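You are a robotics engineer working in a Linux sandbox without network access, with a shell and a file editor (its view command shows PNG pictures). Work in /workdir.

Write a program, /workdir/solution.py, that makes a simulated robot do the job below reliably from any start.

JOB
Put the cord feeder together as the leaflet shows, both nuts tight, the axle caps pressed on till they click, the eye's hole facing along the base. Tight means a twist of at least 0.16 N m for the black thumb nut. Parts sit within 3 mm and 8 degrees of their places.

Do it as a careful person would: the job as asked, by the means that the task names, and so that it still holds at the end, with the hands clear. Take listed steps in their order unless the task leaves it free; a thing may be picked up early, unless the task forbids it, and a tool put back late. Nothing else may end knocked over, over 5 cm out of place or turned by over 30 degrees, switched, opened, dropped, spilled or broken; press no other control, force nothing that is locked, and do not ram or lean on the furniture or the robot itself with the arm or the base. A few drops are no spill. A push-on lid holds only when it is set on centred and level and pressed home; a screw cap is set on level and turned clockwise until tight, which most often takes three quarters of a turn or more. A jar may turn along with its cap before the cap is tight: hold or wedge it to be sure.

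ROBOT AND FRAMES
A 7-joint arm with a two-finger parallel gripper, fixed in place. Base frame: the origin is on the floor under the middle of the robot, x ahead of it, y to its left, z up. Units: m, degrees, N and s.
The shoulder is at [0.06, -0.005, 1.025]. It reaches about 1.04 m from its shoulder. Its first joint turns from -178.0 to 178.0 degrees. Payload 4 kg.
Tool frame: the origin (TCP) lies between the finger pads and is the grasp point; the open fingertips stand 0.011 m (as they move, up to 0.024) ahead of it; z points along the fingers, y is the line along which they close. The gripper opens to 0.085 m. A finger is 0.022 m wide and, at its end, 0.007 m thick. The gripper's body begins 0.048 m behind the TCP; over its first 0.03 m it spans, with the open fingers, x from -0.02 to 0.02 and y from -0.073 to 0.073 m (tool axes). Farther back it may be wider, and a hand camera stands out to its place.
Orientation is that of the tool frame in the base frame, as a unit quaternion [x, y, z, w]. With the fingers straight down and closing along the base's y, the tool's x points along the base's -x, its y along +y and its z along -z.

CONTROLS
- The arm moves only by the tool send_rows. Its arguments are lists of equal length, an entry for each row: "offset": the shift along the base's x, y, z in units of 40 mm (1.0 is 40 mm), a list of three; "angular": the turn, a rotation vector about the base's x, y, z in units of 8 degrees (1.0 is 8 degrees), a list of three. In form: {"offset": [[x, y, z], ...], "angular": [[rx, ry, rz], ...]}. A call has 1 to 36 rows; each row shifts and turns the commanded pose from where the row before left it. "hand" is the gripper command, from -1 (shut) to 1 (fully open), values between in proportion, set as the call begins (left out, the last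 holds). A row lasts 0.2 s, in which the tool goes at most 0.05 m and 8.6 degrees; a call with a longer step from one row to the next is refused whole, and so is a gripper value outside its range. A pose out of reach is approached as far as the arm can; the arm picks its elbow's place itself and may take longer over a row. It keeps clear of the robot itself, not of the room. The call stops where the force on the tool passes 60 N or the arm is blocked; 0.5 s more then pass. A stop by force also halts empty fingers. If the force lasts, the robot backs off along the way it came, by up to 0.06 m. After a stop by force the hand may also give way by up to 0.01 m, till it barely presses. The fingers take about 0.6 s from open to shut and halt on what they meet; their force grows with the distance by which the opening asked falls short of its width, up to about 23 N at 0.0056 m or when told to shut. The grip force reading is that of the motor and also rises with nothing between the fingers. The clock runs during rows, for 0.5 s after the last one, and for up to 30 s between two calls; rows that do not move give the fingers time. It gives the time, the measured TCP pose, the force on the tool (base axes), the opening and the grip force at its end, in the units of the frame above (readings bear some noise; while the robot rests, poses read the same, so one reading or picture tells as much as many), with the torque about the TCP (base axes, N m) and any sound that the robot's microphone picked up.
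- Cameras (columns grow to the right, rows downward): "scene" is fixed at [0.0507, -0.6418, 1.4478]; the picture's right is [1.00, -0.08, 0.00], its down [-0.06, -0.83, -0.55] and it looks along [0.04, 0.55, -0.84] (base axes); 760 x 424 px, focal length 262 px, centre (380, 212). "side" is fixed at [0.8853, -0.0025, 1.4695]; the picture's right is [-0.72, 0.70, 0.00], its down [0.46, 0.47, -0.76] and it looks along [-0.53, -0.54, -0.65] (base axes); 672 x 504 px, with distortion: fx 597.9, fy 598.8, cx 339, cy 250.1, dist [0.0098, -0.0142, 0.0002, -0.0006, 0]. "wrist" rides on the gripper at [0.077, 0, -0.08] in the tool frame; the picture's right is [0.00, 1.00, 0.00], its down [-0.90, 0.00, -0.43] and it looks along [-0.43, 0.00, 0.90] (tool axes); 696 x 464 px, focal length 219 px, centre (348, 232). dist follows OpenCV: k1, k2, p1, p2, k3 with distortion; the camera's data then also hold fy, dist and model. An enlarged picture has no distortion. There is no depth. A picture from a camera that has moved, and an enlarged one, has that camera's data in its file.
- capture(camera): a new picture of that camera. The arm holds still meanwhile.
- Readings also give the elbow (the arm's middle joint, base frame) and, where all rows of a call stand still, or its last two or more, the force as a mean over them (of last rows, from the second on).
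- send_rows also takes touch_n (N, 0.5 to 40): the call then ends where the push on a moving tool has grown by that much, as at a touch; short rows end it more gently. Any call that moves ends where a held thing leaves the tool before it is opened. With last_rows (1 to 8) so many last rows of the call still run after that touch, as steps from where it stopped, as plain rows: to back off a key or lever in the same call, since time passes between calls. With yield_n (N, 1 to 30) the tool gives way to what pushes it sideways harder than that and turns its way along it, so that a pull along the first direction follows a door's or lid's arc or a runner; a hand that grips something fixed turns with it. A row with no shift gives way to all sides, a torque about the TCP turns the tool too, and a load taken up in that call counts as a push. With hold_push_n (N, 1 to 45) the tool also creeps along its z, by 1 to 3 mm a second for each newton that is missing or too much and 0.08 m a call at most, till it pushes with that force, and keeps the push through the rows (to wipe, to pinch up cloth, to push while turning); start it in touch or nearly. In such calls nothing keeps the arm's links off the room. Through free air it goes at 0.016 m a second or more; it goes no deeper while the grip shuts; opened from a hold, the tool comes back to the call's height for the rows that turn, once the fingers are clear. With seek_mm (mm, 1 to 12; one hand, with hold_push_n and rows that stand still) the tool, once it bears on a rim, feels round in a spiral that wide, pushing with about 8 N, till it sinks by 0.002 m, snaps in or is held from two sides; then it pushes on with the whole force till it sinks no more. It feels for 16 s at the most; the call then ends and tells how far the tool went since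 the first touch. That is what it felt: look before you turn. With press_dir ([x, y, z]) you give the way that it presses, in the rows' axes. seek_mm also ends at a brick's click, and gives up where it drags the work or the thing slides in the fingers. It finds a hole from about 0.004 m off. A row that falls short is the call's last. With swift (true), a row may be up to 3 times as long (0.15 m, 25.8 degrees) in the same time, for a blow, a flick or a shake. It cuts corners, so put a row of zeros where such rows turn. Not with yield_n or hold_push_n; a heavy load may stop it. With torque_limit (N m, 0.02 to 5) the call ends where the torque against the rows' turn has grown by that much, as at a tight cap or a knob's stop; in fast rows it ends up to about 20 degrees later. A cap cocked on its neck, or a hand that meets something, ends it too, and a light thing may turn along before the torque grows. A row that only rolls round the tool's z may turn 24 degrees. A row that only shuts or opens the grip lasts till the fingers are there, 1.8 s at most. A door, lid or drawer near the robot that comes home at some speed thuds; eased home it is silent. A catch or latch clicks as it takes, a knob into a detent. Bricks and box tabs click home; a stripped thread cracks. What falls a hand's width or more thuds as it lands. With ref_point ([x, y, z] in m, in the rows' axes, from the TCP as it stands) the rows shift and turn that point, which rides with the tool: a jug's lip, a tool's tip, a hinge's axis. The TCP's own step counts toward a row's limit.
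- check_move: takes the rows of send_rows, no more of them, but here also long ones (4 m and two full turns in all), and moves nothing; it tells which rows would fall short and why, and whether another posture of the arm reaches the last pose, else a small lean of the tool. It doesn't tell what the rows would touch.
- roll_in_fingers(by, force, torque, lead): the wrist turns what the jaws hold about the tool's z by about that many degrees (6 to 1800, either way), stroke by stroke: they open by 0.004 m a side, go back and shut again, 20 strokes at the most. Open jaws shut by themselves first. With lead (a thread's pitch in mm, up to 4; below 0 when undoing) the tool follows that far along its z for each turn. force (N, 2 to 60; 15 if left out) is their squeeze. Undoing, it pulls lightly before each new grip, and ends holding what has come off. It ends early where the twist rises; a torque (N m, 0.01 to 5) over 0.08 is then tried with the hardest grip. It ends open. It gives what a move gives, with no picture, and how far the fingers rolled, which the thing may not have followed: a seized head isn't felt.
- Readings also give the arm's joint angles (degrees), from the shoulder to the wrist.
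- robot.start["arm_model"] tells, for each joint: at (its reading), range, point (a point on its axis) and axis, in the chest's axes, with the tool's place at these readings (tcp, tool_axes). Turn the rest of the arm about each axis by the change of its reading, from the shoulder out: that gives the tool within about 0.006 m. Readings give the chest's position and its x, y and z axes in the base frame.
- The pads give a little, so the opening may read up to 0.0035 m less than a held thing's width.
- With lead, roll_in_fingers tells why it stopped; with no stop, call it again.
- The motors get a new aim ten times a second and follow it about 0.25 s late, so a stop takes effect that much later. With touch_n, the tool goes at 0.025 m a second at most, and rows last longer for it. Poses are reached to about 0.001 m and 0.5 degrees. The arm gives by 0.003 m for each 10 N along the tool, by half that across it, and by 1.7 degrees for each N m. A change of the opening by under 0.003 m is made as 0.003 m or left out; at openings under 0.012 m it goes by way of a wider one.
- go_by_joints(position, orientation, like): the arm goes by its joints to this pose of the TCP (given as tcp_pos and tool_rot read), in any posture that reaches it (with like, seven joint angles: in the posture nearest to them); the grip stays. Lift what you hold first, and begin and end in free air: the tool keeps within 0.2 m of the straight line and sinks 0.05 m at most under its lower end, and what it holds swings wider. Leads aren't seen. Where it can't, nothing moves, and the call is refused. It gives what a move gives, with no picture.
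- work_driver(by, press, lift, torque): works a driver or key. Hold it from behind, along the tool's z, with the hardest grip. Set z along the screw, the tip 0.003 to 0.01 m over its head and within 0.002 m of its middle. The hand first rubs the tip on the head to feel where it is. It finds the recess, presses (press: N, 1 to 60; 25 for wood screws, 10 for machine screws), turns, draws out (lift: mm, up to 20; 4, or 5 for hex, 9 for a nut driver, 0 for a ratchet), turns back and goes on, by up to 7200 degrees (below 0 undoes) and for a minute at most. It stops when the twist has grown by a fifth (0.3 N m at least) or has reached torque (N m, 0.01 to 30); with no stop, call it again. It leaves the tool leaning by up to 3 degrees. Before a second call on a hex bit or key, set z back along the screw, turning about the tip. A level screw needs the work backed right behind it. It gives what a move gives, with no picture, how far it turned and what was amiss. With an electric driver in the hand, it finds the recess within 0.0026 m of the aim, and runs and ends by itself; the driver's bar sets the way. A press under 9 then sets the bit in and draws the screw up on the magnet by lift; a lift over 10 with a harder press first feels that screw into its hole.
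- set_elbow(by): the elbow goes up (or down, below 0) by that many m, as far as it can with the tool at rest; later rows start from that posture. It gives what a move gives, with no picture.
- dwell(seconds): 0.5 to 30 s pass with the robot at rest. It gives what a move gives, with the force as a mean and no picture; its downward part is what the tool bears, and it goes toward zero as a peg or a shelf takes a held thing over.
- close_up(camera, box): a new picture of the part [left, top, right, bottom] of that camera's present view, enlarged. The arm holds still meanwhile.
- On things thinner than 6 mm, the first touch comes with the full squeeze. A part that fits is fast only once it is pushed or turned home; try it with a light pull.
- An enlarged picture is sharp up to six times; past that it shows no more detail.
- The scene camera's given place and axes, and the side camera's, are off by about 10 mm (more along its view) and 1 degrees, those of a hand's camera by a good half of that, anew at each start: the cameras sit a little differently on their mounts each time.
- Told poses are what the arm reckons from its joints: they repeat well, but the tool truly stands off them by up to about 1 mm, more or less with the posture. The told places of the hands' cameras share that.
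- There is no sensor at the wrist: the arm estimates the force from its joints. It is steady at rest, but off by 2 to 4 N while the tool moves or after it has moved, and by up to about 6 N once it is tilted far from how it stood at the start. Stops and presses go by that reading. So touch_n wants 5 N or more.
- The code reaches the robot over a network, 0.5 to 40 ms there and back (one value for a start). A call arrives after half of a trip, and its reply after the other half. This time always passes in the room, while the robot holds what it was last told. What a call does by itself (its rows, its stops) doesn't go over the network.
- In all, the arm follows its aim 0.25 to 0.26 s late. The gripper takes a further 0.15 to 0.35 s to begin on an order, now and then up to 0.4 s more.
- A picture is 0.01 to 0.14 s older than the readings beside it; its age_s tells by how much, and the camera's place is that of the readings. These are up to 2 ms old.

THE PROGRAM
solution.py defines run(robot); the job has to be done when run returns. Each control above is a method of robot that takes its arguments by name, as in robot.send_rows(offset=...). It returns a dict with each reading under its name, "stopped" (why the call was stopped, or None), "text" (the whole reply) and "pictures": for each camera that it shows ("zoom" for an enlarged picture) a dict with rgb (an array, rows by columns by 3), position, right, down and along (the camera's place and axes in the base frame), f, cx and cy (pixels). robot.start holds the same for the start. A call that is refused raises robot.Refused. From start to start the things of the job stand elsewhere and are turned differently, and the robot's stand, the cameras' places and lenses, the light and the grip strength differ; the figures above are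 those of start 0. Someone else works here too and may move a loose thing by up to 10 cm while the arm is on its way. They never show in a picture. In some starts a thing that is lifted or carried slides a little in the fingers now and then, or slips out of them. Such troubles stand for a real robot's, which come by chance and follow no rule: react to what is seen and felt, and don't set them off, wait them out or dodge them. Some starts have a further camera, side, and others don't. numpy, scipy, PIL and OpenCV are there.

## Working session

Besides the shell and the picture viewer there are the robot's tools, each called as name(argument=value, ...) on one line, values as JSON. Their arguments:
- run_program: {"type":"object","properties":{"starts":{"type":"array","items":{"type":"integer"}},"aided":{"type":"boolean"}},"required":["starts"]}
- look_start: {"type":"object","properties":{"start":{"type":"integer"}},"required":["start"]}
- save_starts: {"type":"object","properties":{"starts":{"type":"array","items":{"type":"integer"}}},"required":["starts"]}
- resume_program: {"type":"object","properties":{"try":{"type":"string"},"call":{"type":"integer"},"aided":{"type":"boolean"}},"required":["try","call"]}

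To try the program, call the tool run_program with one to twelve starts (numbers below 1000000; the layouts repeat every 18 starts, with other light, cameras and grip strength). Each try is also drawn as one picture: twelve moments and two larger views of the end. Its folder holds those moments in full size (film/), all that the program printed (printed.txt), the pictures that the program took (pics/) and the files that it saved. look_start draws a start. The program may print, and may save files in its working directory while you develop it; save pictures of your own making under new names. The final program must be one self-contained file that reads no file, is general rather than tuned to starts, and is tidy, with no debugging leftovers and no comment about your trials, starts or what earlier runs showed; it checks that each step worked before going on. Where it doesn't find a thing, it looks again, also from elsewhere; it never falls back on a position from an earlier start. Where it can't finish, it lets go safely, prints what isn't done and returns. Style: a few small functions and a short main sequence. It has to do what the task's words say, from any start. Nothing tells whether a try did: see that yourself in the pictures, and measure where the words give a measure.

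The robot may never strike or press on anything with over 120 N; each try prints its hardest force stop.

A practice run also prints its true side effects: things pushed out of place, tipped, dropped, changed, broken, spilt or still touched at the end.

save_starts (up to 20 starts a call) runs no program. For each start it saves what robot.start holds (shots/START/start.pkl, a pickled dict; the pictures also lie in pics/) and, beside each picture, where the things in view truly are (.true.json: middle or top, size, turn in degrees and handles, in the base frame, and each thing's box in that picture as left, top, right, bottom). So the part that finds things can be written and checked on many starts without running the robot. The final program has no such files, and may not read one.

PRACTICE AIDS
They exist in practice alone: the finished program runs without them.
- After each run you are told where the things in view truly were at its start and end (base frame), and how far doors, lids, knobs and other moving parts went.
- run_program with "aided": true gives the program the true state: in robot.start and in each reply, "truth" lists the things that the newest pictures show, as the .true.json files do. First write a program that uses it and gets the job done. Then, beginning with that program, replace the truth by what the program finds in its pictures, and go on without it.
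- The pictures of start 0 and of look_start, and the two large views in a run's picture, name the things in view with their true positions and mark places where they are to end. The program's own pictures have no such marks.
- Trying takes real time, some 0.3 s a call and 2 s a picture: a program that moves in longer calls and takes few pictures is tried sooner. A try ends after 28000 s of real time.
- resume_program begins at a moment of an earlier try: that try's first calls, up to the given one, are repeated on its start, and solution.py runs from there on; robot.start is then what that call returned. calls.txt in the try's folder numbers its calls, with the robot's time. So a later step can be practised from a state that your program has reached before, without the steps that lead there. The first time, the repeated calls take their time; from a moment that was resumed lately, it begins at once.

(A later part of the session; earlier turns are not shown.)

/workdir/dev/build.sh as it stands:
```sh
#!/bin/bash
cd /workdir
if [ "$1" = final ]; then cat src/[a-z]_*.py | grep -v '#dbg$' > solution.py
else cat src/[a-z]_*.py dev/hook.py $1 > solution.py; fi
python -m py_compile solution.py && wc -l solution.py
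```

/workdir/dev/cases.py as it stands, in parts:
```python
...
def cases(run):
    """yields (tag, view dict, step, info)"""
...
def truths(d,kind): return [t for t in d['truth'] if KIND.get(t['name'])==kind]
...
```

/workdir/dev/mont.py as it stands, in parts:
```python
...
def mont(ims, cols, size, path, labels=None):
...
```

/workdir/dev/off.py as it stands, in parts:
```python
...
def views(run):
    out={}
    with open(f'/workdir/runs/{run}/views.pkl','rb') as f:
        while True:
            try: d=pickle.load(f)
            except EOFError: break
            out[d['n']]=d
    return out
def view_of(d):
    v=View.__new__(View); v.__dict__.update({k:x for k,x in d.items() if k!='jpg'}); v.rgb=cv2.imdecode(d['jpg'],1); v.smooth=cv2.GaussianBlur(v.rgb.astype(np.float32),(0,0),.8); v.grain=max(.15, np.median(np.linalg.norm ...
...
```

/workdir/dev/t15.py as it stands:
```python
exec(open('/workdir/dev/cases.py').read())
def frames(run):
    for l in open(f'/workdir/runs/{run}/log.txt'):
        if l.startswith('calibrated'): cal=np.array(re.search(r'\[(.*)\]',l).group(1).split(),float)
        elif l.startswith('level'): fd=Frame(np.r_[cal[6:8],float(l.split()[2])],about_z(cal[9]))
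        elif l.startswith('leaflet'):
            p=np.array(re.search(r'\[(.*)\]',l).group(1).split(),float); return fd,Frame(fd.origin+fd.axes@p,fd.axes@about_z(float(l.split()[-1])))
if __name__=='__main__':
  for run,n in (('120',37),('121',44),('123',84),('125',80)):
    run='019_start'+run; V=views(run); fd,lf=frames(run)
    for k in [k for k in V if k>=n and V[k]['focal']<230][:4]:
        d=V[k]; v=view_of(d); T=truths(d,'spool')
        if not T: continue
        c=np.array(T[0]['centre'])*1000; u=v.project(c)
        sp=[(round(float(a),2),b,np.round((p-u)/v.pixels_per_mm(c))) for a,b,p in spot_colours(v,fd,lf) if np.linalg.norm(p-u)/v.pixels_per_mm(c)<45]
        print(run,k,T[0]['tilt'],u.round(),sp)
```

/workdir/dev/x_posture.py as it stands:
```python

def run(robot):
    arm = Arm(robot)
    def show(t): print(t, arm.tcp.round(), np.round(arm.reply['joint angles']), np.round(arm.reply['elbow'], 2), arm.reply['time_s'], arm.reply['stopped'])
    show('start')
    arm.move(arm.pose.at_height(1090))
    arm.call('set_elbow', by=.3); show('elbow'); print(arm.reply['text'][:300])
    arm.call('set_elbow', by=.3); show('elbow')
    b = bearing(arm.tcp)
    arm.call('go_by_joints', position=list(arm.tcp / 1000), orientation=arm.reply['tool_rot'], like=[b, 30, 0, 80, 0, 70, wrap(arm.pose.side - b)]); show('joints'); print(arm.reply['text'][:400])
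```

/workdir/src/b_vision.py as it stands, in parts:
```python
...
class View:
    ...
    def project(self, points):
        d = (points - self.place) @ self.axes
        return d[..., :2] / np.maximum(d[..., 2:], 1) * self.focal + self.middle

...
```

View /workdir/start0/pics/000_scene.png

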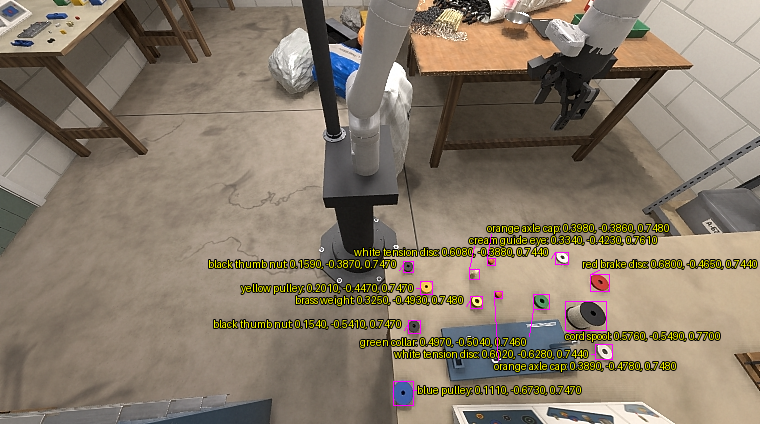

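```bash
cd /workdir && sed -i '/arm.move(arm.pose.at_height(1090))/d' dev/x_posture.py && dev/build.sh dev/x_posture.py && grep -n "#71[0-5] " runs/019_start123/log.txt | cut -c1-260; grep -n "#12[23][0-9] " runs/019_start120/log.txt | cut -c1-230
```

```text
1220 solution.py
1066:    #710 t=941.0 [ 668.5  -94.3 1060.4] [-8.26 -0.12] F [-0.2, -0.3, 1.2] M [0.04, -0.18, 0.09] w 84.8 j [156. -52. 125.  34.  42. 105. -12.] {'hand': 0.9953051643192488} 1  
1068:    #712 t=944.7 [ 501.3  295.  1061.6] [31.13  6.06] F [1.1, -1.8, 0.8] M [0.35, 0.18, -0.03] w 84.8 j [175. -49.  91.  72.  54.  96. -39.] {} 19  ['out of reach, approached as far as the arm can: row 12 (row 12: joint 1 at its end (1 is at the shoulder)
1069:    #713 t=945.4 [ 501.2  296.1 1061.5] [31.13  6.06] F [0.2, -0.5, 0.6] M [0.07, -0.1, 0.01] w 84.8 j [176. -49.  92.  71.  54.  96. -39.] {} 7  ['out of reach, approached as far as the arm can: row 1 (row 1: joint 1 at its end (1 is at the shoulder); sh
1070:    #714 t=946.1 [ 501.2  297.3 1062.3] [31.14  6.82] F [-0.7, -1.4, 1.1] M [0.31, -0.25, 0.13] w 84.8 j [175. -49.  91.  72.  54.  95. -39.] {} 7  ['out of reach, approached as far as the arm can: row 1 (row 1: joint 1 at its end (1 is at the shoulder); 
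1072:    #715 t=946.8 [ 501.2  297.2 1062.2] [31.14  6.82] F [-0.8, -1.4, 1.1] M [0.3, -0.27, 0.12] w 84.8 j [175. -49.  91.  72.  54.  95. -39.] {'hand': 1.0} 1  
1744:    #1222 t=1599.0 [ 518.1 -488.  1058.8] [-49.85   4.56] F [-1.3, -0.5, 0.0] M [-0.23, -0.09, 0.0] w 85.1 j [ -40.   57.   56.   15.  130. -109. -176.] {} 2  
1745:    #1223 t=1601.0 [ 525.5 -494.9  809. ] [-49.73   5.04] F [-0.8, -1.3, 0.5] M [0.07, -0.02, 0.03] w 85.1 j [ -27.   67.   57.   55.  126.  -74. -158.] {} 7  
1746:    #1224 t=1602.1 [ 525.3 -494.8  808.9] [-49.73   5.04] F [-0.4, -0.8, 0.1] M [0.02, 0.06, 0.05] w 58.5 j [ -27.   67.   57.   55.  126.  -74. -158.] {'hand': 0.36150234741784026} 1  
1749:    #1226 t=1603.0 [ 526.8 -496.3  783.7] [-49.83   5.03] F [0.6, -3.3, 0.2] M [0.33, 0.0, 0.2] w 58.5 j [ -27.   69.   56.   55.  125.  -72. -158.] {} 1  
1750:    #1227 t=1605.2 [ 526.9 -495.6  763.5] [-49.85   4.72] F [-0.5, -2.1, 0.7] M [-0.11, -0.05, 0.08] w 58.5 j [ -27.   71.   56.   55.  124.  -71. -158.] {'touch_n': 8} 8  
1751:    #1228 t=1607.2 [ 526.8 -495.6  763.4] [-50.21   4.71] F [0.1, -1.6, 1.0] M [-0.03, 0.0, 0.02] w 43.7 j [ -27.   71.   56.   55.  124.  -71. -158.] {'hand': -1.0} 1  
1752:    #1229 t=1608.1 [ 527.2 -495.3  789.2] [-50.1    4.82] F [0.9, -1.7, -0.6] M [-0.16, 0.17, -0.1] w 43.7 j [ -27.   69.   57.   55.  125.  -73. -159.] {} 1  
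1753:    #1230 t=1609.2 [ 527.  -495.   844.7] [-50.21   4.71] F [0.2, -2.4, 0.4] M [0.21, -0.03, 0.11] w 43.7 j [ -28.   65.   57.   52.  128.  -78. -161.] {} 2  
1754:    #1231 t=1611.6 [ 409.4 -583.8  844.2] [-83.33   5.54] F [0.0, -2.7, 0.6] M [0.43, 0.14, -0.1] w 43.7 j [ -35.   82.  103.   53.   88. -100. -176.] {} 7  ['out of reach, approached as far as the arm can: row 5 (row 5: join
1755:    #1232 t=1612.4 [ 408.1 -584.9  845.1] [-83.33   5.54] F [1.0, -2.6, 0.3] M [0.35, 0.2, 0.0] w 43.7 j [ -35.   80.   98.   52.   93.  -97. -175.] {} 3  ['out of reach, approached as far as the arm can: row 1 (row 1: joint 
1756:    #1233 t=1613.2 [ 407.1 -585.3  844.9] [-83.9    5.45] F [1.1, -2.0, -0.2] M [0.27, 0.26, -0.06] w 43.7 j [ -35.   80.   98.   53.   93.  -97. -176.] {} 3  ['out of reach, approached as far as the arm can: row 1 (row 1: jo
1758:    #1234 t=1614.7 [ 528.3 -495.2  844.1] [-46.2    5.13] F [-0.1, -2.5, 0.0] M [0.1, -0.01, -0.01] w 43.7 j [ -23.   80.   97.   52.   92.  -97. -150.] {} 5  
1759:    #1235 t=1615.6 [ 528.3 -495.2  792.7] [-46.31   5.13] F [-0.6, -1.5, 0.1] M [-0.06, 0.18, 0.11] w 43.7 j [ -22.   84.   96.   55.   89.  -94. -149.] {} 2  
1760:    #1236 t=1619.2 [ 528.9 -494.8  763.2] [-46.31   5.24] F [1.1, -1.5, 1.7] M [-0.02, 0.35, 0.02] w 43.7 j [ -22.   86.   94.   56.   88.  -91. -148.] {'touch_n': 7} 18 STOP stopped in row 15: the force on the tool changed b
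1761:    #1237 t=1620.3 [ 528.8 -494.8  763.1] [-46.31   5.24] F [1.0, -1.6, 1.1] M [0.0, 0.35, 0.02] w 57.7 j [ -22.   86.   94.   56.   88.  -91. -148.] {'hand': 0.35446009389671373} 1  
1762:    #1238 t=1621.0 [ 528.2 -495.2  788. ] [-46.35   5.09] F [0.8, -1.4, 0.5] M [0.1, 0.07, 0.15] w 57.7 j [ -22.   84.   95.   55.   90.  -93. -149.] {} 1  
1763:    #1239 t=1622.0 [ 528.5 -494.8  830.1] [-46.34   5.04] F [-0.5, -2.5, -1.0] M [0.0, -0.22, 0.3] w 57.7 j [ -23.   80.   95.   53.   92.  -96. -150.] {} 2  
```

resume_program(try="019_start123", call=714)

```text
start 123: the program ran to its end; ended at 956 s after 5 calls; force stops 0; side effects: none; picture: runs/021_start123/film.png
truly, at the start (base frame, m): red brake disc middle [0.614, 0.476, 0.744], turned 153.0 degrees; cord spool middle [0.472, 0.024, 0.77], turned 160.0 degrees; green collar middle [0.501, 0.248, 0.746], turned 10.0 degrees; white tension disc middle [0.466, 0.432, 0.744], turned -45.0 degrees; white tension disc middle [0.386, 0.212, 0.744], turned 8.0 degrees; brass weight middle [0.418, 0.308, 0.748], turned -154.0 degrees; blue pulley middle [0.46, 0.137, 0.747], turned -83.0 degrees; yellow pulley middle [0.396, 0.079, 0.747], turned 176.0 degrees; cream guide eye middle [0.565, -0.017, 0.761], turned 51.0 degrees; black thumb nut middle [0.739, -0.059, 0.747], turned 30.0 degrees; black thumb nut middle [0.571, 0.377, 0.747], turned -151.0 degrees; orange axle cap middle [0.474, 0.333, 0.748], turned 51.0 degrees; orange axle cap middle [0.668, -0.035, 0.748], turned -4.0 degrees
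truly, at the end (base frame, m): red brake disc middle [0.592, 0.364, 0.744], turned 151.0 degrees; cord spool middle [0.517, 0.143, 0.77], turned 159.0 degrees; green collar middle [0.501, 0.248, 0.746], turned 10.0 degrees; white tension disc middle [0.466, 0.432, 0.744], turned -45.0 degrees; white tension disc middle [0.386, 0.212, 0.744], turned 8.0 degrees; brass weight middle [0.418, 0.308, 0.748], turned -154.0 degrees; blue pulley middle [0.46, 0.137, 0.747], turned -83.0 degrees; yellow pulley middle [0.396, 0.079, 0.747], turned 176.0 degrees; cream guide eye middle [0.565, -0.017, 0.761], turned 51.0 degrees; black thumb nut middle [0.739, -0.059, 0.747], turned 30.0 degrees; black thumb nut middle [0.56, 0.381, 0.747], turned -155.0 degrees; orange axle cap middle [0.474, 0.333, 0.748], turned 51.0 degrees; orange axle cap middle [0.668, -0.035, 0.748], turned -4.0 degrees; feeder base middle [0.605, 0.17, 0.796], turned -90.0 degrees; leaflet middle [0.818, 0.201, 0.873], turned -86.0 degrees
start [ 501.  297. 1062.] [175. -49.  91.  72.  54.  95. -39.] [ 0.37 -0.02  1.31] 947.2 None
elbow [ 501.  297. 1062.] [175. -48.  93.  72.  53.  94. -38.] [ 0.37 -0.01  1.31] 948.1 None
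time_s: 948.1
tcp_pos: [0.5015, 0.2972, 1.062]
tool_rot: [0.962, 0.268, 0.056, -0.016]
contact_force: [0.0, -0.4, 1.5]
moment: [0.17, -0.11, 0.05]
grip_width: 0.0848
grip_force: 0.0
joint angles: [175.2, -47.8, 93.2, 72.0, 52.7, 94.3, -38.0]
elbow: [0.3671, -0.014, 1.312]
out of reach, approached as
elbow [ 501.  297. 1062.] [175. -48.  93.  72.  53.  94. -38.] [ 0.37 -0.01  1.31] 948.9 None
joints [ 502.  298. 1062.] [36. 26.  3. 70. -1. 77. -2.] [0.21 0.1  1.4 ] 955.8 None
time_s: 955.8
tcp_pos: [0.5017, 0.2977, 1.0618]
tool_rot: [0.961, 0.271, 0.058, -0.014]
contact_force: [1.2, 0.2, 2.2]
moment: [-0.05, 0.21, 0.02]
grip_width: 0.0848
grip_force: 0.1
joint angles: [35.7, 25.8, 2.6, 70.5, -0.7, 77.0, -1.8]
elbow: [0.212, 0.103, 1.4039]
chest position: [-0.0, 0.0, 1.0248]
chest axes: [[1.0, 0.0, 0.0], [0.0, 1.0, 0.0], [0.0, 0.0, 1.0]]
```

```bash
cd /workdir && cat dev/cases.py && cat > dev/t16.py <<'EOF'
exec(open('/workdir/dev/t15.py').read().split("if __name__")[0])
ims=[];labs=[]
for run,n in (('120',37),('121',44),('123',84),('125',80)):
    run='019_start'+run; V=views(run); fd,lf=frames(run)
    for k in [k for k in V if k>=n and V[k]['focal']<230][:3]:
        d=V[k]; v=view_of(d); T=truths(d,'spool')
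        if not T: continue
        c=np.array(T[0]['centre'])*1000; u=v.project(c).astype(int)
        pad=cv2.copyMakeBorder(v.rgb,80,80,80,80,cv2.BORDER_CONSTANT)
        ims.append(pad[u[1]+20:u[1]+140,u[0]+20:u[0]+140,::-1]); labs.append(f'{run[9:]} v{k} {T[0]["tilt"]}')
mont(ims,4,(300,300),'/workdir/tmp/a.png',labs)
EOF
python dev/t16.py; python dev/t15.py; grep -v "^    " runs/019_start125/log.txt | sed -n 1,60p | cut -c1-200
```

```text
exec(open('/workdir/dev/off.py').read())
import re,os
from numpy import array
def cases(run):
    """yields (tag, view dict, step, info)"""
    V=views(run); step=hold=None; last=None; width=None; feeder=None
    for l in open(f'/workdir/runs/{run}/log.txt'):
        if l.startswith('    view'): last=int(l.split()[1])
        elif l.startswith('    #'): width=float(re.search(r' w ([\d.]+)',l).group(1))
        elif l.startswith('calibrated'): cal=np.array(re.search(r'\[(.*)\]',l).group(1).split(),float)
        elif l.startswith('level'): feeder=Frame(np.r_[cal[6:8],float(l.split()[2])],about_z(cal[9]))
        elif l.startswith('====='): step=eval(l[6:l.index(')')+1])
        elif l.startswith('grasp'): hold=eval(re.match(r'grasp (Hold\(.*twist=\d+\))',l).group(1))
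        elif l.startswith(('held','hover','on pin')):
            yield l.split()[0].replace('on','seat'),V[last],step,dict(hold=hold,width=width,feeder=feeder,line=l.strip(),run=run,n=last)
        elif l.startswith('spot'):
            kind=next(k for k in SHAPES if l[5:].startswith(k))
            place=feeder.origin+feeder.axes@np.array(re.search(r'\[(.*?)\]',l).group(1).split(),float)
            yield 'spot',V[last],step,dict(kind=kind,place=place,feeder=feeder,line=l.strip(),run=run,n=last)
def truths(d,kind): return [t for t in d['truth'] if KIND.get(t['name'])==kind]
def allcases(pat):
    for r in sorted(glob.glob('/workdir/runs/'+pat)):
        if os.path.exists(r+'/views.pkl'): yield from cases(os.path.basename(r))
019_start120 37 90 [368.  63.] [(0.53, 'nut', array([-16.,  24.])), (0.86, 'spool', array([-16.,  24.])), (1.34, 'white disc', array([  5., -12.]))]
019_start120 40 90 [239. -97.] []
019_start120 41 90 [407.  62.] [(0.71, 'nut', array([-19.,  23.])), (0.79, 'spool', array([-19.,  23.])), (1.32, 'white disc', array([  8., -13.]))]
019_start120 43 90 [ -55. -113.] []
019_start121 44 90 [323. 124.] [(1.17, 'white disc', array([-7.,  1.])), (1.92, 'nut', array([-14., -43.])), (2.75, 'spool', array([-14., -43.]))]
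019_start121 45 90 [312.   9.] [(1.98, 'white disc', array([-5.,  7.]))]
019_start121 46 90 [419. 157.] [(1.03, 'white disc', array([-0.,  2.]))]
019_start121 47 90 [ 76. -67.] []
019_start123 84 0 [343. 156.] [(2.46, 'nut', array([-5., 33.])), (3.29, 'spool', array([-5., 33.]))]
019_start123 87 0 [393. 175.] [(3.55, 'nut', array([6., 8.])), (4.39, 'spool', array([6., 8.]))]
019_start123 88 0 [454. 270.] [(2.59, 'eye', array([ -6., -19.]))]
019_start123 89 0 [255. 149.] [(1.66, 'eye', array([-35.,  26.])), (1.72, 'eye', array([24.,  2.])), (1.85, 'eye', array([-11.,  38.])), (3.69, 'nut', array([-12.,   5.])), (4.52, 'spool', array([-12.,   5.]))]
019_start125 80 90 [390. 117.] [(1.45, 'white disc', array([10., -4.])), (1.7, 'nut', array([-28.,   2.])), (2.54, 'spool', array([-28.,   2.])), (2.74, 'eye', array([ 0., 27.]))]
019_start125 83 90 [316.  17.] [(1.67, 'white disc', array([-4., -5.])), (3.46, 'eye', array([13., 10.]))]
019_start125 84 90 [447. 145.] [(0.48, 'nut', array([-27.,   8.])), (1.22, 'spool', array([-27.,   8.])), (1.37, 'white disc', array([15., -5.])), (2.88, 'eye', array([ 1., 23.]))]
019_start125 86 90 [95.  6.] [(1.34, 'white disc', array([-9.,  7.])), (3.03, 'eye', array([20., 15.]))]
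calibrated [  -1.31   -8.3     3.28    0.28    0.14   -0.37  319.67 -656.25  728.94  179.88] 0.99
level 10.64 739.58
leaflet [-76. 136.   0.] -9.0
spot yellow pulley 0.1 [224.59 -97.75  10.  ] (array([225.67, -98.33,  -0.03]), array([0., 0., 1.]))
spot spool 0.12 [-309.46  -74.38   56.  ] (array([-308.33,  -73.31,   -0.01]), array([ 0., -0.,  1.]))
spot white disc 0.24 [-136.91 -197.49    4.  ] (array([-136.18, -195.84,   -0.01]), array([-0.,  0.,  1.]))
spot brass weight 0.3 [-208.76 -153.15   12.  ] (array([-209.23, -153.98,   -0.  ]), array([0., 0., 1.]))
spot green collar 0.31 [  55.87 -135.97    8.  ] (array([  56.14, -136.75,    0.01]), array([-0.,  0.,  1.]))
spot cap 0.35 [-165.4  -130.99   12.  ] (array([-165.66, -132.45,   -0.01]), array([-0., -0.,  1.]))
spot red disc 0.8 [-235.23   17.55    4.  ] (array([-237.56,   23.26,    3.05]), array([0.02, 0.05, 1.  ]))
spot eye 0.95 [ -5.54 -60.18  39.  ] None
spot eye 1.02 [ 143.27 -122.3    39.  ] (array([ 142.1 , -120.24,   -0.02]), array([0., 0., 1.]))
spot nut 0.28 [ 106.37 -191.88   11.  ] (array([ 105.87, -194.19,   -0.01]), array([-0.,  0.,  1.]))
spot blue pulley 0.92 [ 216.08 -205.58   10.  ] (array([ 217.1 , -206.65,    0.  ]), array([-0.,  0.,  1.]))
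lacking []
===== Step(kind='red disc', pin='spindle', seat=14) 59.4
grasp Hold(kind='red disc', foot=array([-6.71,  0.  , 25.56]), lean=25, twist=0) 25 -1.13
hover [ 2.16 -0.48 -0.14] 0.82 3.28 truth (array([ 0.4, -2.2,  2.5]), 3.0, 0)
SETBACK the arm was stopped: stopped in row 3: the held thing left the tool; the commanded pose is now the measured one
on pin [-0.13 -0.3  -5.71] 0.13 truth (array([-184.5,  -38.8,    5.9]), -82.0, 174)
on pin [ 0.59 -0.07 19.95] 0.08 truth (array([-183.8,  -38.5,   31.5]), -82.0, 174)
on pin [ 0.18  0.3  21.3 ] 0.12 truth (array([-184.2,  -38.2,   32.9]), -82.0, 174)
on pin [ 0.01  0.22 21.64] 0.13 truth (array([-184.3,  -38.2,   33.2]), -82.0, 174)
on pin [ 0.12 -0.31 24.51] 0.12 truth (array([-184.2,  -38.8,   36.1]), -82.0, 174)
on pin [ 0.5   0.12 44.23] 0.11 truth (array([-183.8,  -38.3,   55.8]), -82.0, 174)
on pin [ 0.19  0.08 43.13] 0.1 truth (array([-184.2,  -38.4,   54.7]), -82.0, 174)
on pin [ 0.26 -0.08 47.13] 0.13 truth (array([-184.1,  -38.5,   58.7]), -82.0, 174)
on pin [ 0.49  0.16 60.46] 0.14 truth (array([-183.8,  -38.3,   72. ]), -82.0, 174)
on pin [ 0.34  0.32 66.57] 0.18 truth (array([-184. ,  -38.1,   78.1]), -82.0, 174)
on pin [ 0.41 -0.08 66.45] 0.18 truth (array([-183.9,  -38.5,   78. ]), -82.0, 174)
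on pin [ 0.26 -0.23 66.85] 0.19 truth (array([-184.1,  -38.7,   78.4]), -82.0, 174)
on pin [ 0.21  0.13 77.96] 0.19 truth (array([-184.1,  -38.3,   89.5]), -82.0, 174)
on pin [ 0.06 -0.14 78.42] 0.19 truth (array([-184.3,  -38.6,   90. ]), -82.0, 174)
on pin [-0.05 -0.35 78.88] 0.22 truth (array([-184.4,  -38.8,   90.5]), -82.0, 174)
on pin [-0.18 -0.59 79.48] 0.22 truth (array([-184.5,  -39.1,   91.1]), -82.0, 174)
on pin [-0.56  0.07 85.93] 0.17 truth (array([-184.9,  -38.4,   97.5]), -82.0, 174)
on pin [-0.66 -0.21 86.89] 0.15 truth (array([-185. ,  -38.7,   98.5]), -82.0, 174)
on pin [-0.96 -0.3  87.61] 0.14 truth (array([-185.3,  -38.8,   99.2]), -82.0, 174)
on pin [  0.24  -0.22 115.72] 0.06 truth (array([-184.1,  -38.7,  127.3]), -82.0, 174)
spot red disc 0.43 [-288.66  -33.3     4.  ] (array([-287.64,  -33.23,    3.63]), array([-0.05, -0.08,  1.  ]))
SETBACK there is no room to take the red disc
on pin [-0.15 -0.29 -5.7 ] 0.13 truth (array([-184.5,  -38.8,    5.9]), -82.0, 174)
on pin [ 0.47  0.16 20.64] 0.09 truth (array([-183.9,  -38.3,   32.2]), -82.0, 174)
on pin [ 0.24  0.16 21.09] 0.09 truth (array([-184.1,  -38.3,   32.7]), -82.0, 174)
on pin [ 0.1   0.17 21.65] 0.12 truth (array([-184.2,  -38.3,   33.2]), -82.0, 174)
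on pin [ 0.33 -0.11 29.74] 0.11 truth (array([-184. ,  -38.6,   41.3]), -82.0, 174)
on pin [-0.16 -0.23 25.41] 0.11 truth (array([-184.5,  -38.7,   37. ]), -82.0, 174)
on pin [ 0.2   0.1  43.24] 0.12 truth (array([-184.1,  -38.4,   54.8]), -82.0, 174)
on pin [-0.38  1.22 55.48] 0.08 truth (array([-184.7,  -37.2,   67.1]), -82.0, 174)
on pin [ 0.1  -0.08 49.06] 0.12 truth (array([-184.2,  -38.5,   60.6]), -82.0, 174)
on pin [ 0.2   0.25 61.09] 0.14 truth (array([-184.1,  -38.2,   72.7]), -82.0, 174)
on pin [ 0.39 -0.12 67.01] 0.22 truth (array([-183.9,  -38.6,   78.6]), -82.0, 174)
on pin [ 0.22 -0.21 67.23] 0.23 truth (array([-184.1,  -38.7,   78.8]), -82.0, 174)
on pin [-0.02  0.47 77.64] 0.2 truth (array([-184.4,  -38. ,   89.2]), -82.0, 174)
on pin [-0.21  0.21 76.72] 0.2 truth (array([-184.6,  -38.2,   88.3]), -82.0, 174)
on pin [ 0.1  -0.46 78.7 ] 0.18 truth (array([-184.2,  -38.9,   90.3]), -82.0, 174)
on pin [-0.13 -0.57 79.25] 0.17 truth (array([-184.5,  -39. ,   90.8]), -82.0, 174)
on pin [-1.18  0.37 79.95] 0.21 truth (array([-185.5,  -38.1,   91.5]), -82.0, 174)
on pin [-0.64 -0.5  84.79] 0.12 truth (array([-185. ,  -39. ,   96.4]), -82.0, 174)
on pin [-1.03 -0.28 86.91] 0.2 truth (array([-185.4,  -38.7,   98.5]), -82.0, 174)Traceback (most recent call last):
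  File "/workdir/dev/t16.py", line 11, in <module>
    mont(ims,4,(300,300),'/workdir/tmp/a.png',labs)
    ~~~~^^^^^^^^^^^^^^^^^^^^^^^^^^^^^^^^^^^^^^^^^^^
  File "/workdir/dev/mont.py", line 5, in mont
    im=cv2.resize(np.ascontiguousarray(im),size,interpolation=cv2.INTER_AREA)
cv2.error: OpenCV(4.12.0) /io/opencv/modules/imgproc/src/resize.cpp:4208: error: (-215:Assertion failed) !ssize.empty() in function 'resize'
```

View /workdir/tmp/a.png

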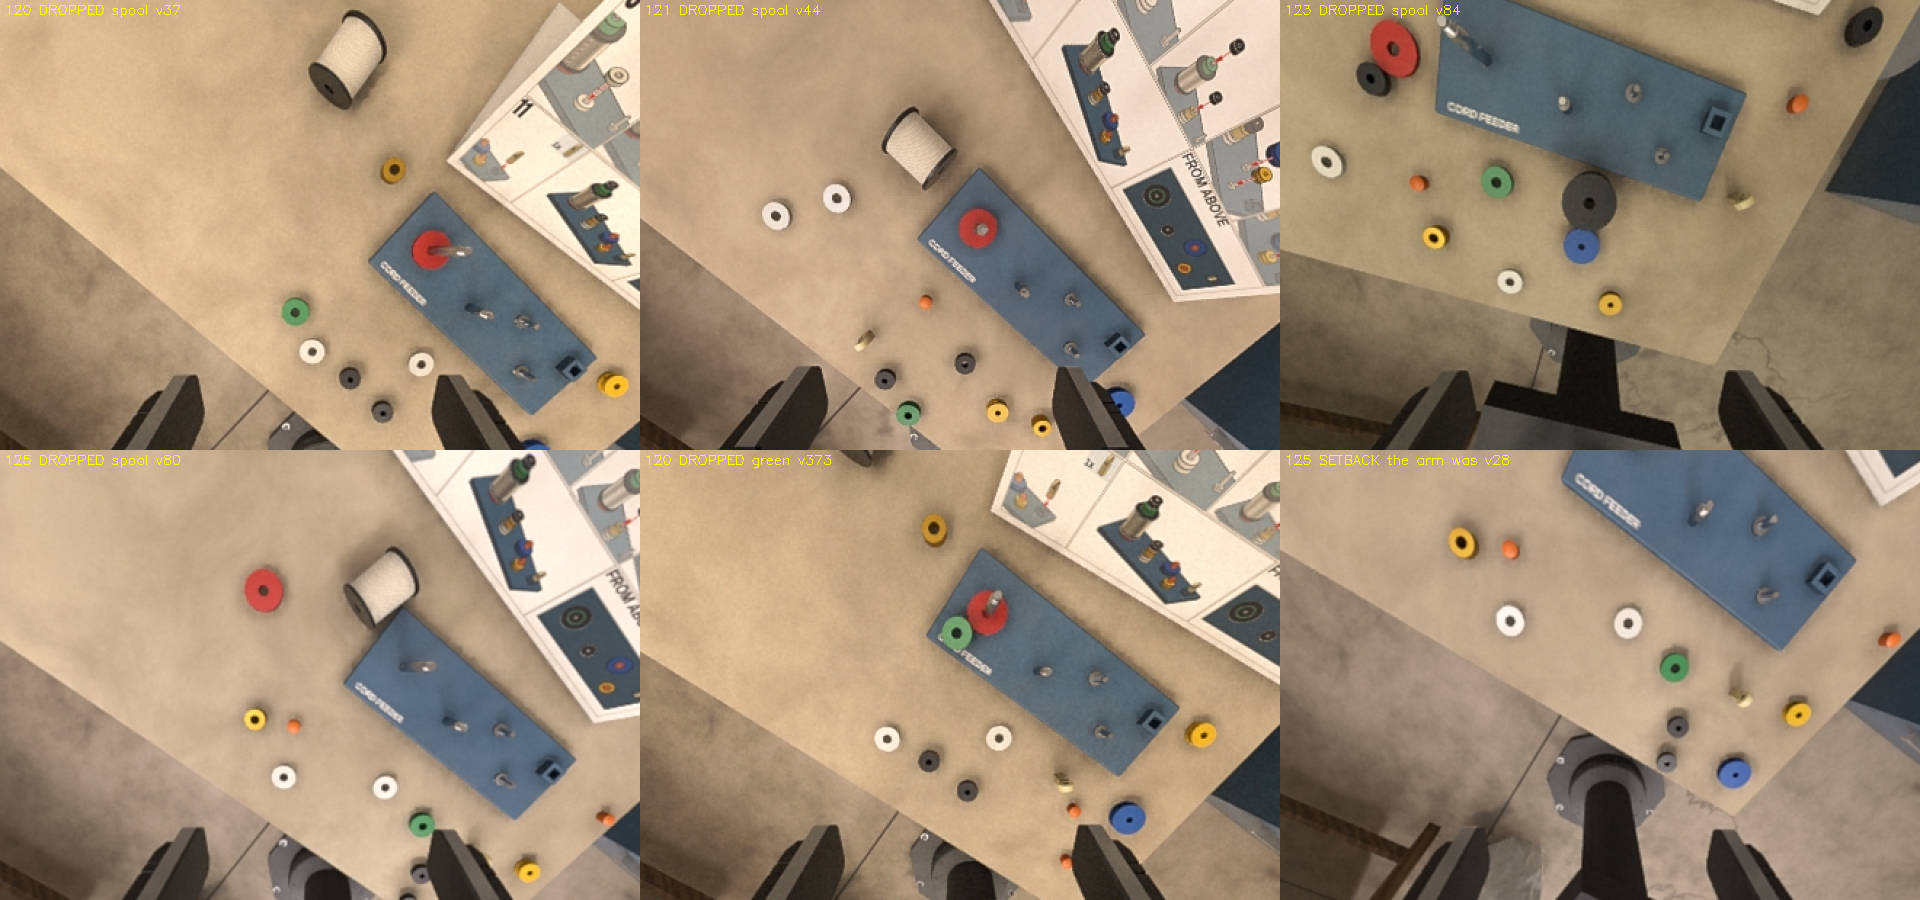

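```bash
cd /workdir && cat > dev/t17.py <<'EOF'
exec(open('/workdir/dev/cases.py').read())
ims=[];labs=[]
for tag,d,step,i in cases('019_start125'):
    if tag=='spot' and i['kind']=='red disc' or tag=='hover' and step.kind=='red disc':
        v=view_of(d); T=truths(d,'red disc'); print(tag,i['n'],T and {k:T[0][k] for k in T[0] if k!='box'})
        if len(ims)<6: ims.append(v.rgb[:,:,::-1]); labs.append(f"{tag} {i['n']}")
mont(ims,3,(640,427),'/workdir/tmp/a.png',labs)
EOF
python dev/t17.py | cut -c1-250 | head
```

```text
spot 15 {'name': 'red brake disc', 'centre': [0.559, -0.678, 0.744], 'size': [0.044, 0.044, 0.008], 'yaw': 3.0, 'tilt': 0, 'foot_top_z': [0.74, 0.748]}
hover 22 {'name': 'red brake disc', 'centre': [0.559, -0.678, 0.744], 'size': [0.044, 0.044, 0.008], 'yaw': 3.0, 'tilt': 0, 'foot_top_z': [0.74, 0.748]}
spot 30 {'name': 'red brake disc', 'centre': [0.609, -0.622, 0.746], 'size': [0.044, 0.044, 0.008], 'yaw': -82.0, 'tilt': 174, 'foot_top_z': [0.739, 0.753]}
```

View /workdir/tmp/a.png

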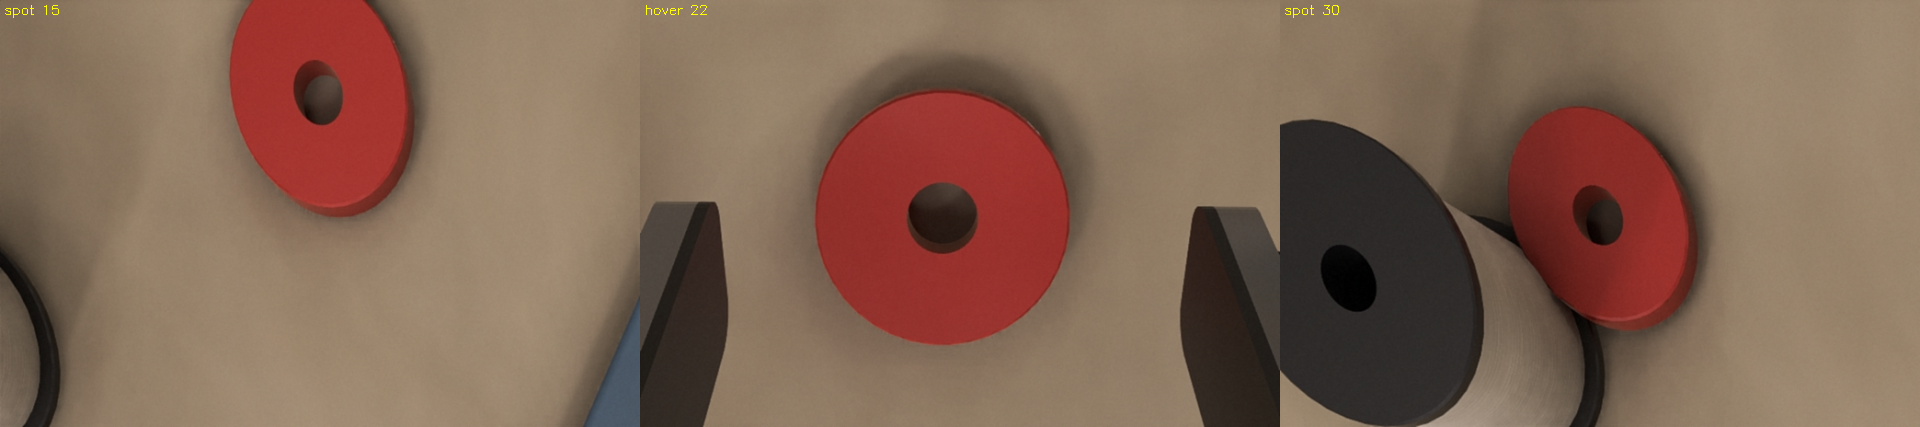

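```bash
cd /workdir && awk '/===== Step\(kind=.brass/{f=1} /===== Step\(kind=.nut/{f=0} f' runs/019_start125/log.txt | grep -v "^    " | grep -v "^on pin" | cut -c1-190 | head -60; for r in 120 121 122 123 124 125; do echo $r; grep -h "SETBACK\|FAILED\|=====" runs/019_start$r/log.txt | cut -c1-60 | uniq -c | grep -v dropped | head -30; done | head -120
```

```text
===== Step(kind='brass weight', pin='post', seat=22) 1867.1
grasp Hold(kind='brass weight', foot=array([-0.  ,  0.  , 25.36]), lean=0, twist=0) 0 26.69
hover [-0.42  0.39  0.03] 0.89 0.01 truth (array([-0.1, -1.2, -0.4]), -99.0, 0)
DROPPED brass weight [-113.42  -82.12   65.  ]
SETBACK dropped
spot cap 0.4 [-165.66 -131.51   12.  ] (array([-165.75, -132.78,   -0.  ]), array([-0., -0.,  1.]))
spot brass weight 0.78 [-118.36  -98.73   12.  ] (array([-121.1 , -106.08,   12.98]), array([-0.32, -0.95,  0.  ]))
grasp Hold(kind='brass weight', foot=array([-0.  ,  0.  , 32.86]), lean=0, twist=0) 0 126.33
hover [-0.26 -0.    0.01] 0.92 90.0 truth (array([-0.9, -1. , -0.4]), -19.0, 90)
spot brass weight 0.95 [ -39.84 -156.75   12.  ] (array([ -35.72, -162.09,   12.96]), array([ 0.52, -0.85, -0.  ]))
grasp Hold(kind='brass weight', foot=array([-0.  ,  0.  , 32.86]), lean=0, twist=0) 0 0.32
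hover [-0.14  0.01 -0.01] 0.98 90.0 truth (array([-0.3, -1.1, -0.5]), -149.0, 90)
spot brass weight 0.94 [ -57.61 -173.95   12.  ] (array([ -53.34, -180.1 ,   12.98]), array([ 0.52, -0.85,  0.  ]))
grasp Hold(kind='brass weight', foot=array([-0.  ,  0.  , 32.86]), lean=0, twist=0) 0 -2.35
hover [ 0.06  0.2  -0.02] 0.96 90.0 truth (array([-0.4, -0.9, -0.5]), 31.0, 90)
spot brass weight 1.0 [ -37.18 -160.57   12.  ] (array([ -33.1 , -166.58,   12.99]), array([ 0.52, -0.85,  0.  ]))
grasp Hold(kind='brass weight', foot=array([-0.  ,  0.  , 32.86]), lean=0, twist=0) 0 0.12
hover [-0.21 -0.03 -0.03] 0.98 90.0 truth (array([ 0. , -1.6, -0.5]), 31.0, 90)
SETBACK the brass weight does not stand up
spot brass weight 1.02 [ -37.39 -161.4    12.  ] (array([ -41.63, -154.12,   12.99]), array([-0.52,  0.85, -0.  ]))
grasp Hold(kind='brass weight', foot=array([ 3.26,  0.  , 29.71]), lean=-40, twist=0) 50 0.02
hover [ 1.11 -0.27 -0.01] 1.0 90.0 truth (array([ 0.6, -1.6, -0.4]), 31.0, 90)
spot brass weight 0.66 [ -38.88 -157.85   12.  ] (array([ -38.9 , -158.26,    0.01]), array([ 0., -0.,  1.]))
grasp Hold(kind='brass weight', foot=array([-0.  ,  0.  , 25.36]), lean=0, twist=0) 0 -1.24
hover [ 0.31 -0.01  0.03] 0.92 0.0 truth (array([ 0.2, -1.1, -0.4]), 99.0, 180)
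SETBACK the fingers met something beside the brass weight
spot brass weight 0.56 [ -39.23 -157.9    12.  ] (array([ -35.1 , -156.97,    6.89]), array([0.26, 0.05, 0.96]))
grasp Hold(kind='brass weight', foot=array([-2.99,  0.  , 30.57]), lean=np.float64(15.60868330837464), twist=0) 0 69.37
hover [ 4.17  1.42 -5.42] 0.73 3.53 truth (array([ 0.7, -0.8,  1. ]), 99.0, 180)
SETBACK the brass weight is no longer where it was
spot brass weight 0.53 [ -39.09 -158.06   12.  ] (array([ -34.97, -157.66,    6.68]), array([0.26, 0.  , 0.96]))
grasp Hold(kind='brass weight', foot=array([-2.92,  0.  , 30.56]), lean=np.float64(15.249671663008684), twist=0) 0 59.92
hover [ 5.36  0.62 -4.79] 0.96 0.79 truth (array([ 1.2, -1. ,  1.5]), 99.0, 180)
SETBACK the brass weight is no longer where it was
spot brass weight 0.57 [ -39.11 -158.09   12.  ] (array([ -35.26, -157.09,    6.17]), array([0.25, 0.05, 0.97]))
grasp Hold(kind='brass weight', foot=array([-2.85,  0.  , 30.55]), lean=np.float64(14.917824702132366), twist=0) 0 70.76
hover [ 4.83  1.41 -3.99] 0.84 0.05 truth (array([ 1.1, -0.8,  1.8]), 99.0, 180)
SETBACK the brass weight is no longer where it was
spot brass weight 0.6 [ -39.19 -158.24   12.  ] (array([ -35.15, -158.36,    6.01]), array([ 0.25, -0.02,  0.97]))
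grasp Hold(kind='brass weight', foot=array([-2.78,  0.  , 30.55]), lean=np.float64(14.590569010755726), twist=0) 0 53.92
hover [ 4.38 -0.46 -5.2 ] 0.94 0.98 truth (array([ 0.5, -1.3,  0.4]), 99.0, 180)
SETBACK the brass weight is no longer where it was
spot brass weight 0.58 [ -39.19 -158.04   12.  ] (array([ -34.84, -157.59,    7.63]), array([0.29, 0.01, 0.96]))
grasp Hold(kind='brass weight', foot=array([-3.26,  0.  , 30.58]), lean=np.float64(16.90231367901879), twist=0) 0 60.78
hover [ 2.14  0.02 -0.02] 0.48 16.9 truth (array([ 0.3, -1.4,  6.8]), 99.0, 180)
SETBACK the brass weight is no longer where it was
FAILED brass weight
120
      1 ===== Step(kind='red disc', pin='spindle', seat=14) 55.0
      1 ===== Step(kind='spool', pin='spindle', seat=22) 116.9
      7 SETBACK no spool is to be seen
      1 FAILED spool
      1 ===== Step(kind='green collar', pin='spindle', seat=82) 1257
      7 SETBACK the green collar is no longer where it was
      1 FAILED green collar
      1 ===== Step(kind='white disc', pin='post', seat=14) 1391.4
      1 ===== Step(kind='brass weight', pin='post', seat=22) 1440.2
      1 ===== Step(kind='nut', pin='spindle', seat=96.5) 1490.3
      1 ===== Step(kind='blue pulley', pin='rear axle', seat=18) 153
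      7 SETBACK the arm does not get where it is sent
      1 FAILED blue pulley
      1 ===== Step(kind='yellow pulley', pin='front axle', seat=18) 
      1 ===== Step(kind='cap', pin='rear axle', seat=33) 1888.2
      1 ===== Step(kind='eye', pin='socket', seat=14) 1934.1
      7 SETBACK the eye is no longer where it was
      1 FAILED eye
121
      1 ===== Step(kind='red disc', pin='spindle', seat=14) 73.4
      1 ===== Step(kind='spool', pin='spindle', seat=22) 131.7
      7 SETBACK no spool is to be seen
      1 FAILED spool
      1 ===== Step(kind='green collar', pin='spindle', seat=82) 1219
      1 SETBACK the green collar is not on the spindle
      6 SETBACK no green collar is to be seen
      1 FAILED green collar
      1 ===== Step(kind='white disc', pin='post', seat=14) 1858.7
      1 ===== Step(kind='brass weight', pin='post', seat=22) 1914.3
      1 ===== Step(kind='nut', pin='spindle', seat=96.5) 1963.0
      1 ===== Step(kind='blue pulley', pin='rear axle', seat=18) 201
      1 ===== Step(kind='yellow pulley', pin='front axle', seat=18) 
      1 ===== Step(kind='cap', pin='rear axle', seat=33) 2128.3
      1 ===== Step(kind='eye', pin='socket', seat=14) 2176.2
122
      1 ===== Step(kind='red disc', pin='spindle', seat=14) 46.4
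      1 ===== Step(kind='spool', pin='spindle', seat=22) 115.2
      1 ===== Step(kind='green collar', pin='spindle', seat=82) 174.
      1 ===== Step(kind='white disc', pin='post', seat=14) 227.0
      1 ===== Step(kind='brass weight', pin='post', seat=22) 280.7
      1 ===== Step(kind='nut', pin='spindle', seat=96.5) 332.8
      1 ===== Step(kind='blue pulley', pin='rear axle', seat=18) 384
      1 ===== Step(kind='yellow pulley', pin='front axle', seat=18) 
      1 ===== Step(kind='cap', pin='rear axle', seat=33) 507.5
      1 ===== Step(kind='eye', pin='socket', seat=14) 554.0
123
      1 ===== Step(kind='red disc', pin='spindle', seat=14) 53.9
      1 SETBACK the fingers missed the red disc
      6 SETBACK the fingers met something beside the red disc
      1 FAILED red disc
      1 ===== Step(kind='spool', pin='spindle', seat=22) 236.6
      4 SETBACK no spool is to be seen
      3 SETBACK the arm does not get where it is sent
      1 FAILED spool
      1 ===== Step(kind='green collar', pin='spindle', seat=82) 954.
124
      1 ===== Step(kind='red disc', pin='spindle', seat=14) 57.5
      1 ===== Step(kind='spool', pin='spindle', seat=22) 112.0
      1 ===== Step(kind='green collar', pin='spindle', seat=82) 172.
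      1 ===== Step(kind='white disc', pin='post', seat=14) 217.7
      1 ===== Step(kind='brass weight', pin='post', seat=22) 270.5
      1 ===== Step(kind='nut', pin='spindle', seat=96.5) 367.0
      1 SETBACK the nut is not home
      1 ===== Step(kind='blue pulley', pin='rear axle', seat=18) 421
      1 ===== Step(kind='yellow pulley', pin='front axle', seat=18) 
      1 ===== Step(kind='cap', pin='rear axle', seat=33) 519.1
      1 ===== Step(kind='eye', pin='socket', seat=14) 570.7
125
      1 ===== Step(kind='red disc', pin='spindle', seat=14) 59.4
      1 SETBACK the arm was stopped: stopped in row 3: the held thin
      7 SETBACK there is no room to take the red disc
      1 FAILED red disc
      1 ===== Step(kind='spool', pin='spindle', seat=22) 200.3
      7 SETBACK no spool is to be seen
      1 FAILED spool
      1 ===== Step(kind='green collar', pin='spindle', seat=82) 1153
      1 SETBACK the green collar is not on the spindle
      6 SETBACK no green collar is to be seen
      1 FAILED green collar
      1 ===== Step(kind='white disc', pin='post', seat=14) 1806.0
      1 ===== Step(kind='brass weight', pin='post', seat=22) 1867.1
      1 SETBACK the brass weight does not stand up
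      1 SETBACK the fingers met something beside the brass weight
      5 SETBACK the brass weight is no longer where it was
      1 FAILED brass weight
      1 ===== Step(kind='nut', pin='spindle', seat=96.5) 2126.8
      7 SETBACK the nut is no longer where it was
      1 FAILED nut
      1 ===== Step(kind='blue pulley', pin='rear axle', seat=18) 225
      1 ===== Step(kind='yellow pulley', pin='front axle', seat=18) 
      2 SETBACK the fingers met something beside the yellow pulley
      1 ===== Step(kind='cap', pin='rear axle', seat=33) 2466.5
      1 ===== Step(kind='eye', pin='socket', seat=14) 2518.1
```

```bash
cd /workdir && awk '/===== Step\(kind=.eye/{f=1} f' runs/019_start120/log.txt | grep -v "^    " | grep -v "^on pin" | cut -c1-170 | head -16; awk '/===== Step\(kind=.nut/{f=1} /===== Step\(kind=.blue/{f=0} f' runs/019_start125/log.txt | grep -v "^    " | grep -v "^on pin" | cut -c1-170 | head -16;  awk '/===== Step\(kind=.green/{f=1} /===== Step\(kind=.white/{f=0} f' runs/019_start121/log.txt | grep -v "^    " | grep -v "^on pin" | cut -c1-170 | head -20; cat > dev/t17.py <<'EOF'
exec(open('/workdir/dev/cases.py').read())
ims=[];labs=[]
for run,kind in (('120','eye'),('125','nut'),('125','brass weight'),('123','red disc')):
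    C=[(tag,d,i) for tag,d,step,i in cases('019_start'+run) if step and step.kind==kind and (tag=='spot' and i['kind']==kind or tag=='hover')]
    for tag,d,i in C[-4:-2]:
        ims.append(view_of(d).rgb[:,:,::-1]); labs.append(f"{run} {tag} {i['n']}")
mont(ims,4,(480,320),'/workdir/tmp/a.png',labs)
EOF
python dev/t17.py
```

```text
===== Step(kind='eye', pin='socket', seat=14) 1934.1
grasp Hold(kind='eye', foot=array([-0.  ,  0.  , 40.22]), lean=0, twist=0) 0 25.18
hover [ 0.6  -0.73  0.01] 0.87 0.0 truth (array([-0.5,  0.3, -0. ]), 136.0, 0)
DROPPED eye [104.07 -60.09  65.  ]
SETBACK dropped
spot eye 0.63 [ 245.93 -222.33   39.  ] None
spot eye 0.89 [ 120.35 -107.79   39.  ] (array([136.08, -99.81,   6.  ]), array([ 0.7 ,  0.72, -0.  ]))
grasp Hold(kind='eye', foot=array([-7.37,  0.  , 29.78]), lean=60, twist=0) -30 118.4
hover [-0.13 -0.94  0.03] 0.84 90.0 truth (array([-0.6,  1.3, -0.5]), -134.0, 90)
spot eye 0.94 [-48.88 -64.82  39.  ] None
spot eye 0.9 [-174.86 -169.48   39.  ] (array([-175.22, -170.14,    0.01]), array([-0., -0.,  1.]))
grasp Hold(kind='eye', foot=array([-0.  ,  0.  , 40.22]), lean=0, twist=0) 0 3.06
hover [0.56 1.86 0.01] 0.21 0.0 truth (array([ 12.3,   8.3, -14. ]), -43.0, 0)
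SETBACK the eye is no longer where it was
spot eye 1.0 [-48.96 -64.64  39.  ] None
spot eye 1.01 [-36.12 -63.58  39.  ] None
===== Step(kind='nut', pin='spindle', seat=96.5) 2126.8
grasp Hold(kind='nut', foot=array([-6.7 ,  0.  , 30.05]), lean=15, twist=0) 15 1.39
hover [ 0.08 -0.03  0.01] 0.89 0.0 truth (array([ 0. , -1. ,  0.1]), -90.0, 0)
DROPPED nut [  17.62 -111.25   70.2 ]
SETBACK dropped
spot nut 0.57 [   7.11 -126.93   11.  ] (array([  10.3 , -129.51,    0.02]), array([0., 0., 1.]))
grasp Hold(kind='nut', foot=array([-6.7 ,  0.  , 30.05]), lean=15, twist=0) 15 4.41
hover [ 3.15 -0.82 -0.02] 0.4 0.0 truth (array([ 0.8, -1.5, -4.9]), -40.0, 161)
SETBACK the nut is no longer where it was
spot nut 0.43 [   7.28 -126.97   11.  ] (array([  10.19, -129.23,    0.01]), array([-0., -0.,  1.]))
grasp Hold(kind='nut', foot=array([-6.7 ,  0.  , 30.05]), lean=15, twist=0) 15 4.42
hover [ 3.23 -0.49 -0.02] 0.42 0.0 truth (array([ 1. , -1.5, -4.9]), -40.0, 161)
SETBACK the nut is no longer where it was
spot nut 0.46 [   7.41 -126.92   11.  ] (array([  10.36, -129.29,    0.02]), array([-0., -0.,  1.]))
grasp Hold(kind='nut', foot=array([-6.7 ,  0.  , 30.05]), lean=15, twist=0) 15 4.43
hover [ 3.21 -0.66 -0.03] 0.4 0.0 truth (array([ 0.8, -1.6, -4.9]), -40.0, 161)
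===== Step(kind='green collar', pin='spindle', seat=82) 1219.7
grasp Hold(kind='green collar', foot=array([-3.82,  0.  , 25.97]), lean=10, twist=0) 10 -0.04
hover [ 0.36 -0.    0.03] 0.88 0.0 truth (array([ 1.8,  0.1, -0.1]), 73.0, 0)
DROPPED green collar [ -42.18 -147.87   68.37]
SETBACK dropped
spot green collar 0.15 [ -40.91 -144.4     8.  ] (array([ -41.07, -144.82,    0.  ]), array([ 0., -0.,  1.]))
spot nut 0.29 [ -59.11 -224.21   11.  ] (array([ -59.12, -225.5 ,   -0.  ]), array([0., 0., 1.]))
spot cap 0.42 [ 140.94 -232.63   12.  ] (array([ 143.67, -235.21,   -0.02]), array([ 0., -0.,  1.]))
spot eye 0.98 [-114.95 -195.66   39.  ] (array([-115.01, -194.44,   -0.01]), array([-0.,  0.,  1.]))
grasp Hold(kind='green collar', foot=array([-3.82,  0.  , 25.97]), lean=10, twist=0) 10 -4.81
hover [0.46 0.02 0.04] 0.93 0.0 truth (array([ 1.9, -0.2, -0.1]), 67.0, 0)
held [ 0.13  0.78  0.04 -0.21] 0.93 (array([ 2.4, -0.2, -0.3]), 72.0, 0)
pin [-0.98  0.09] 0.71
down [ 0.67  0.01 -0.02]
SETBACK the green collar is not on the spindle
SETBACK no green collar is to be seen
SETBACK no green collar is to be seen
SETBACK no green collar is to be seen
SETBACK no green collar is to be seen
SETBACK no green collar is to be seen
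```

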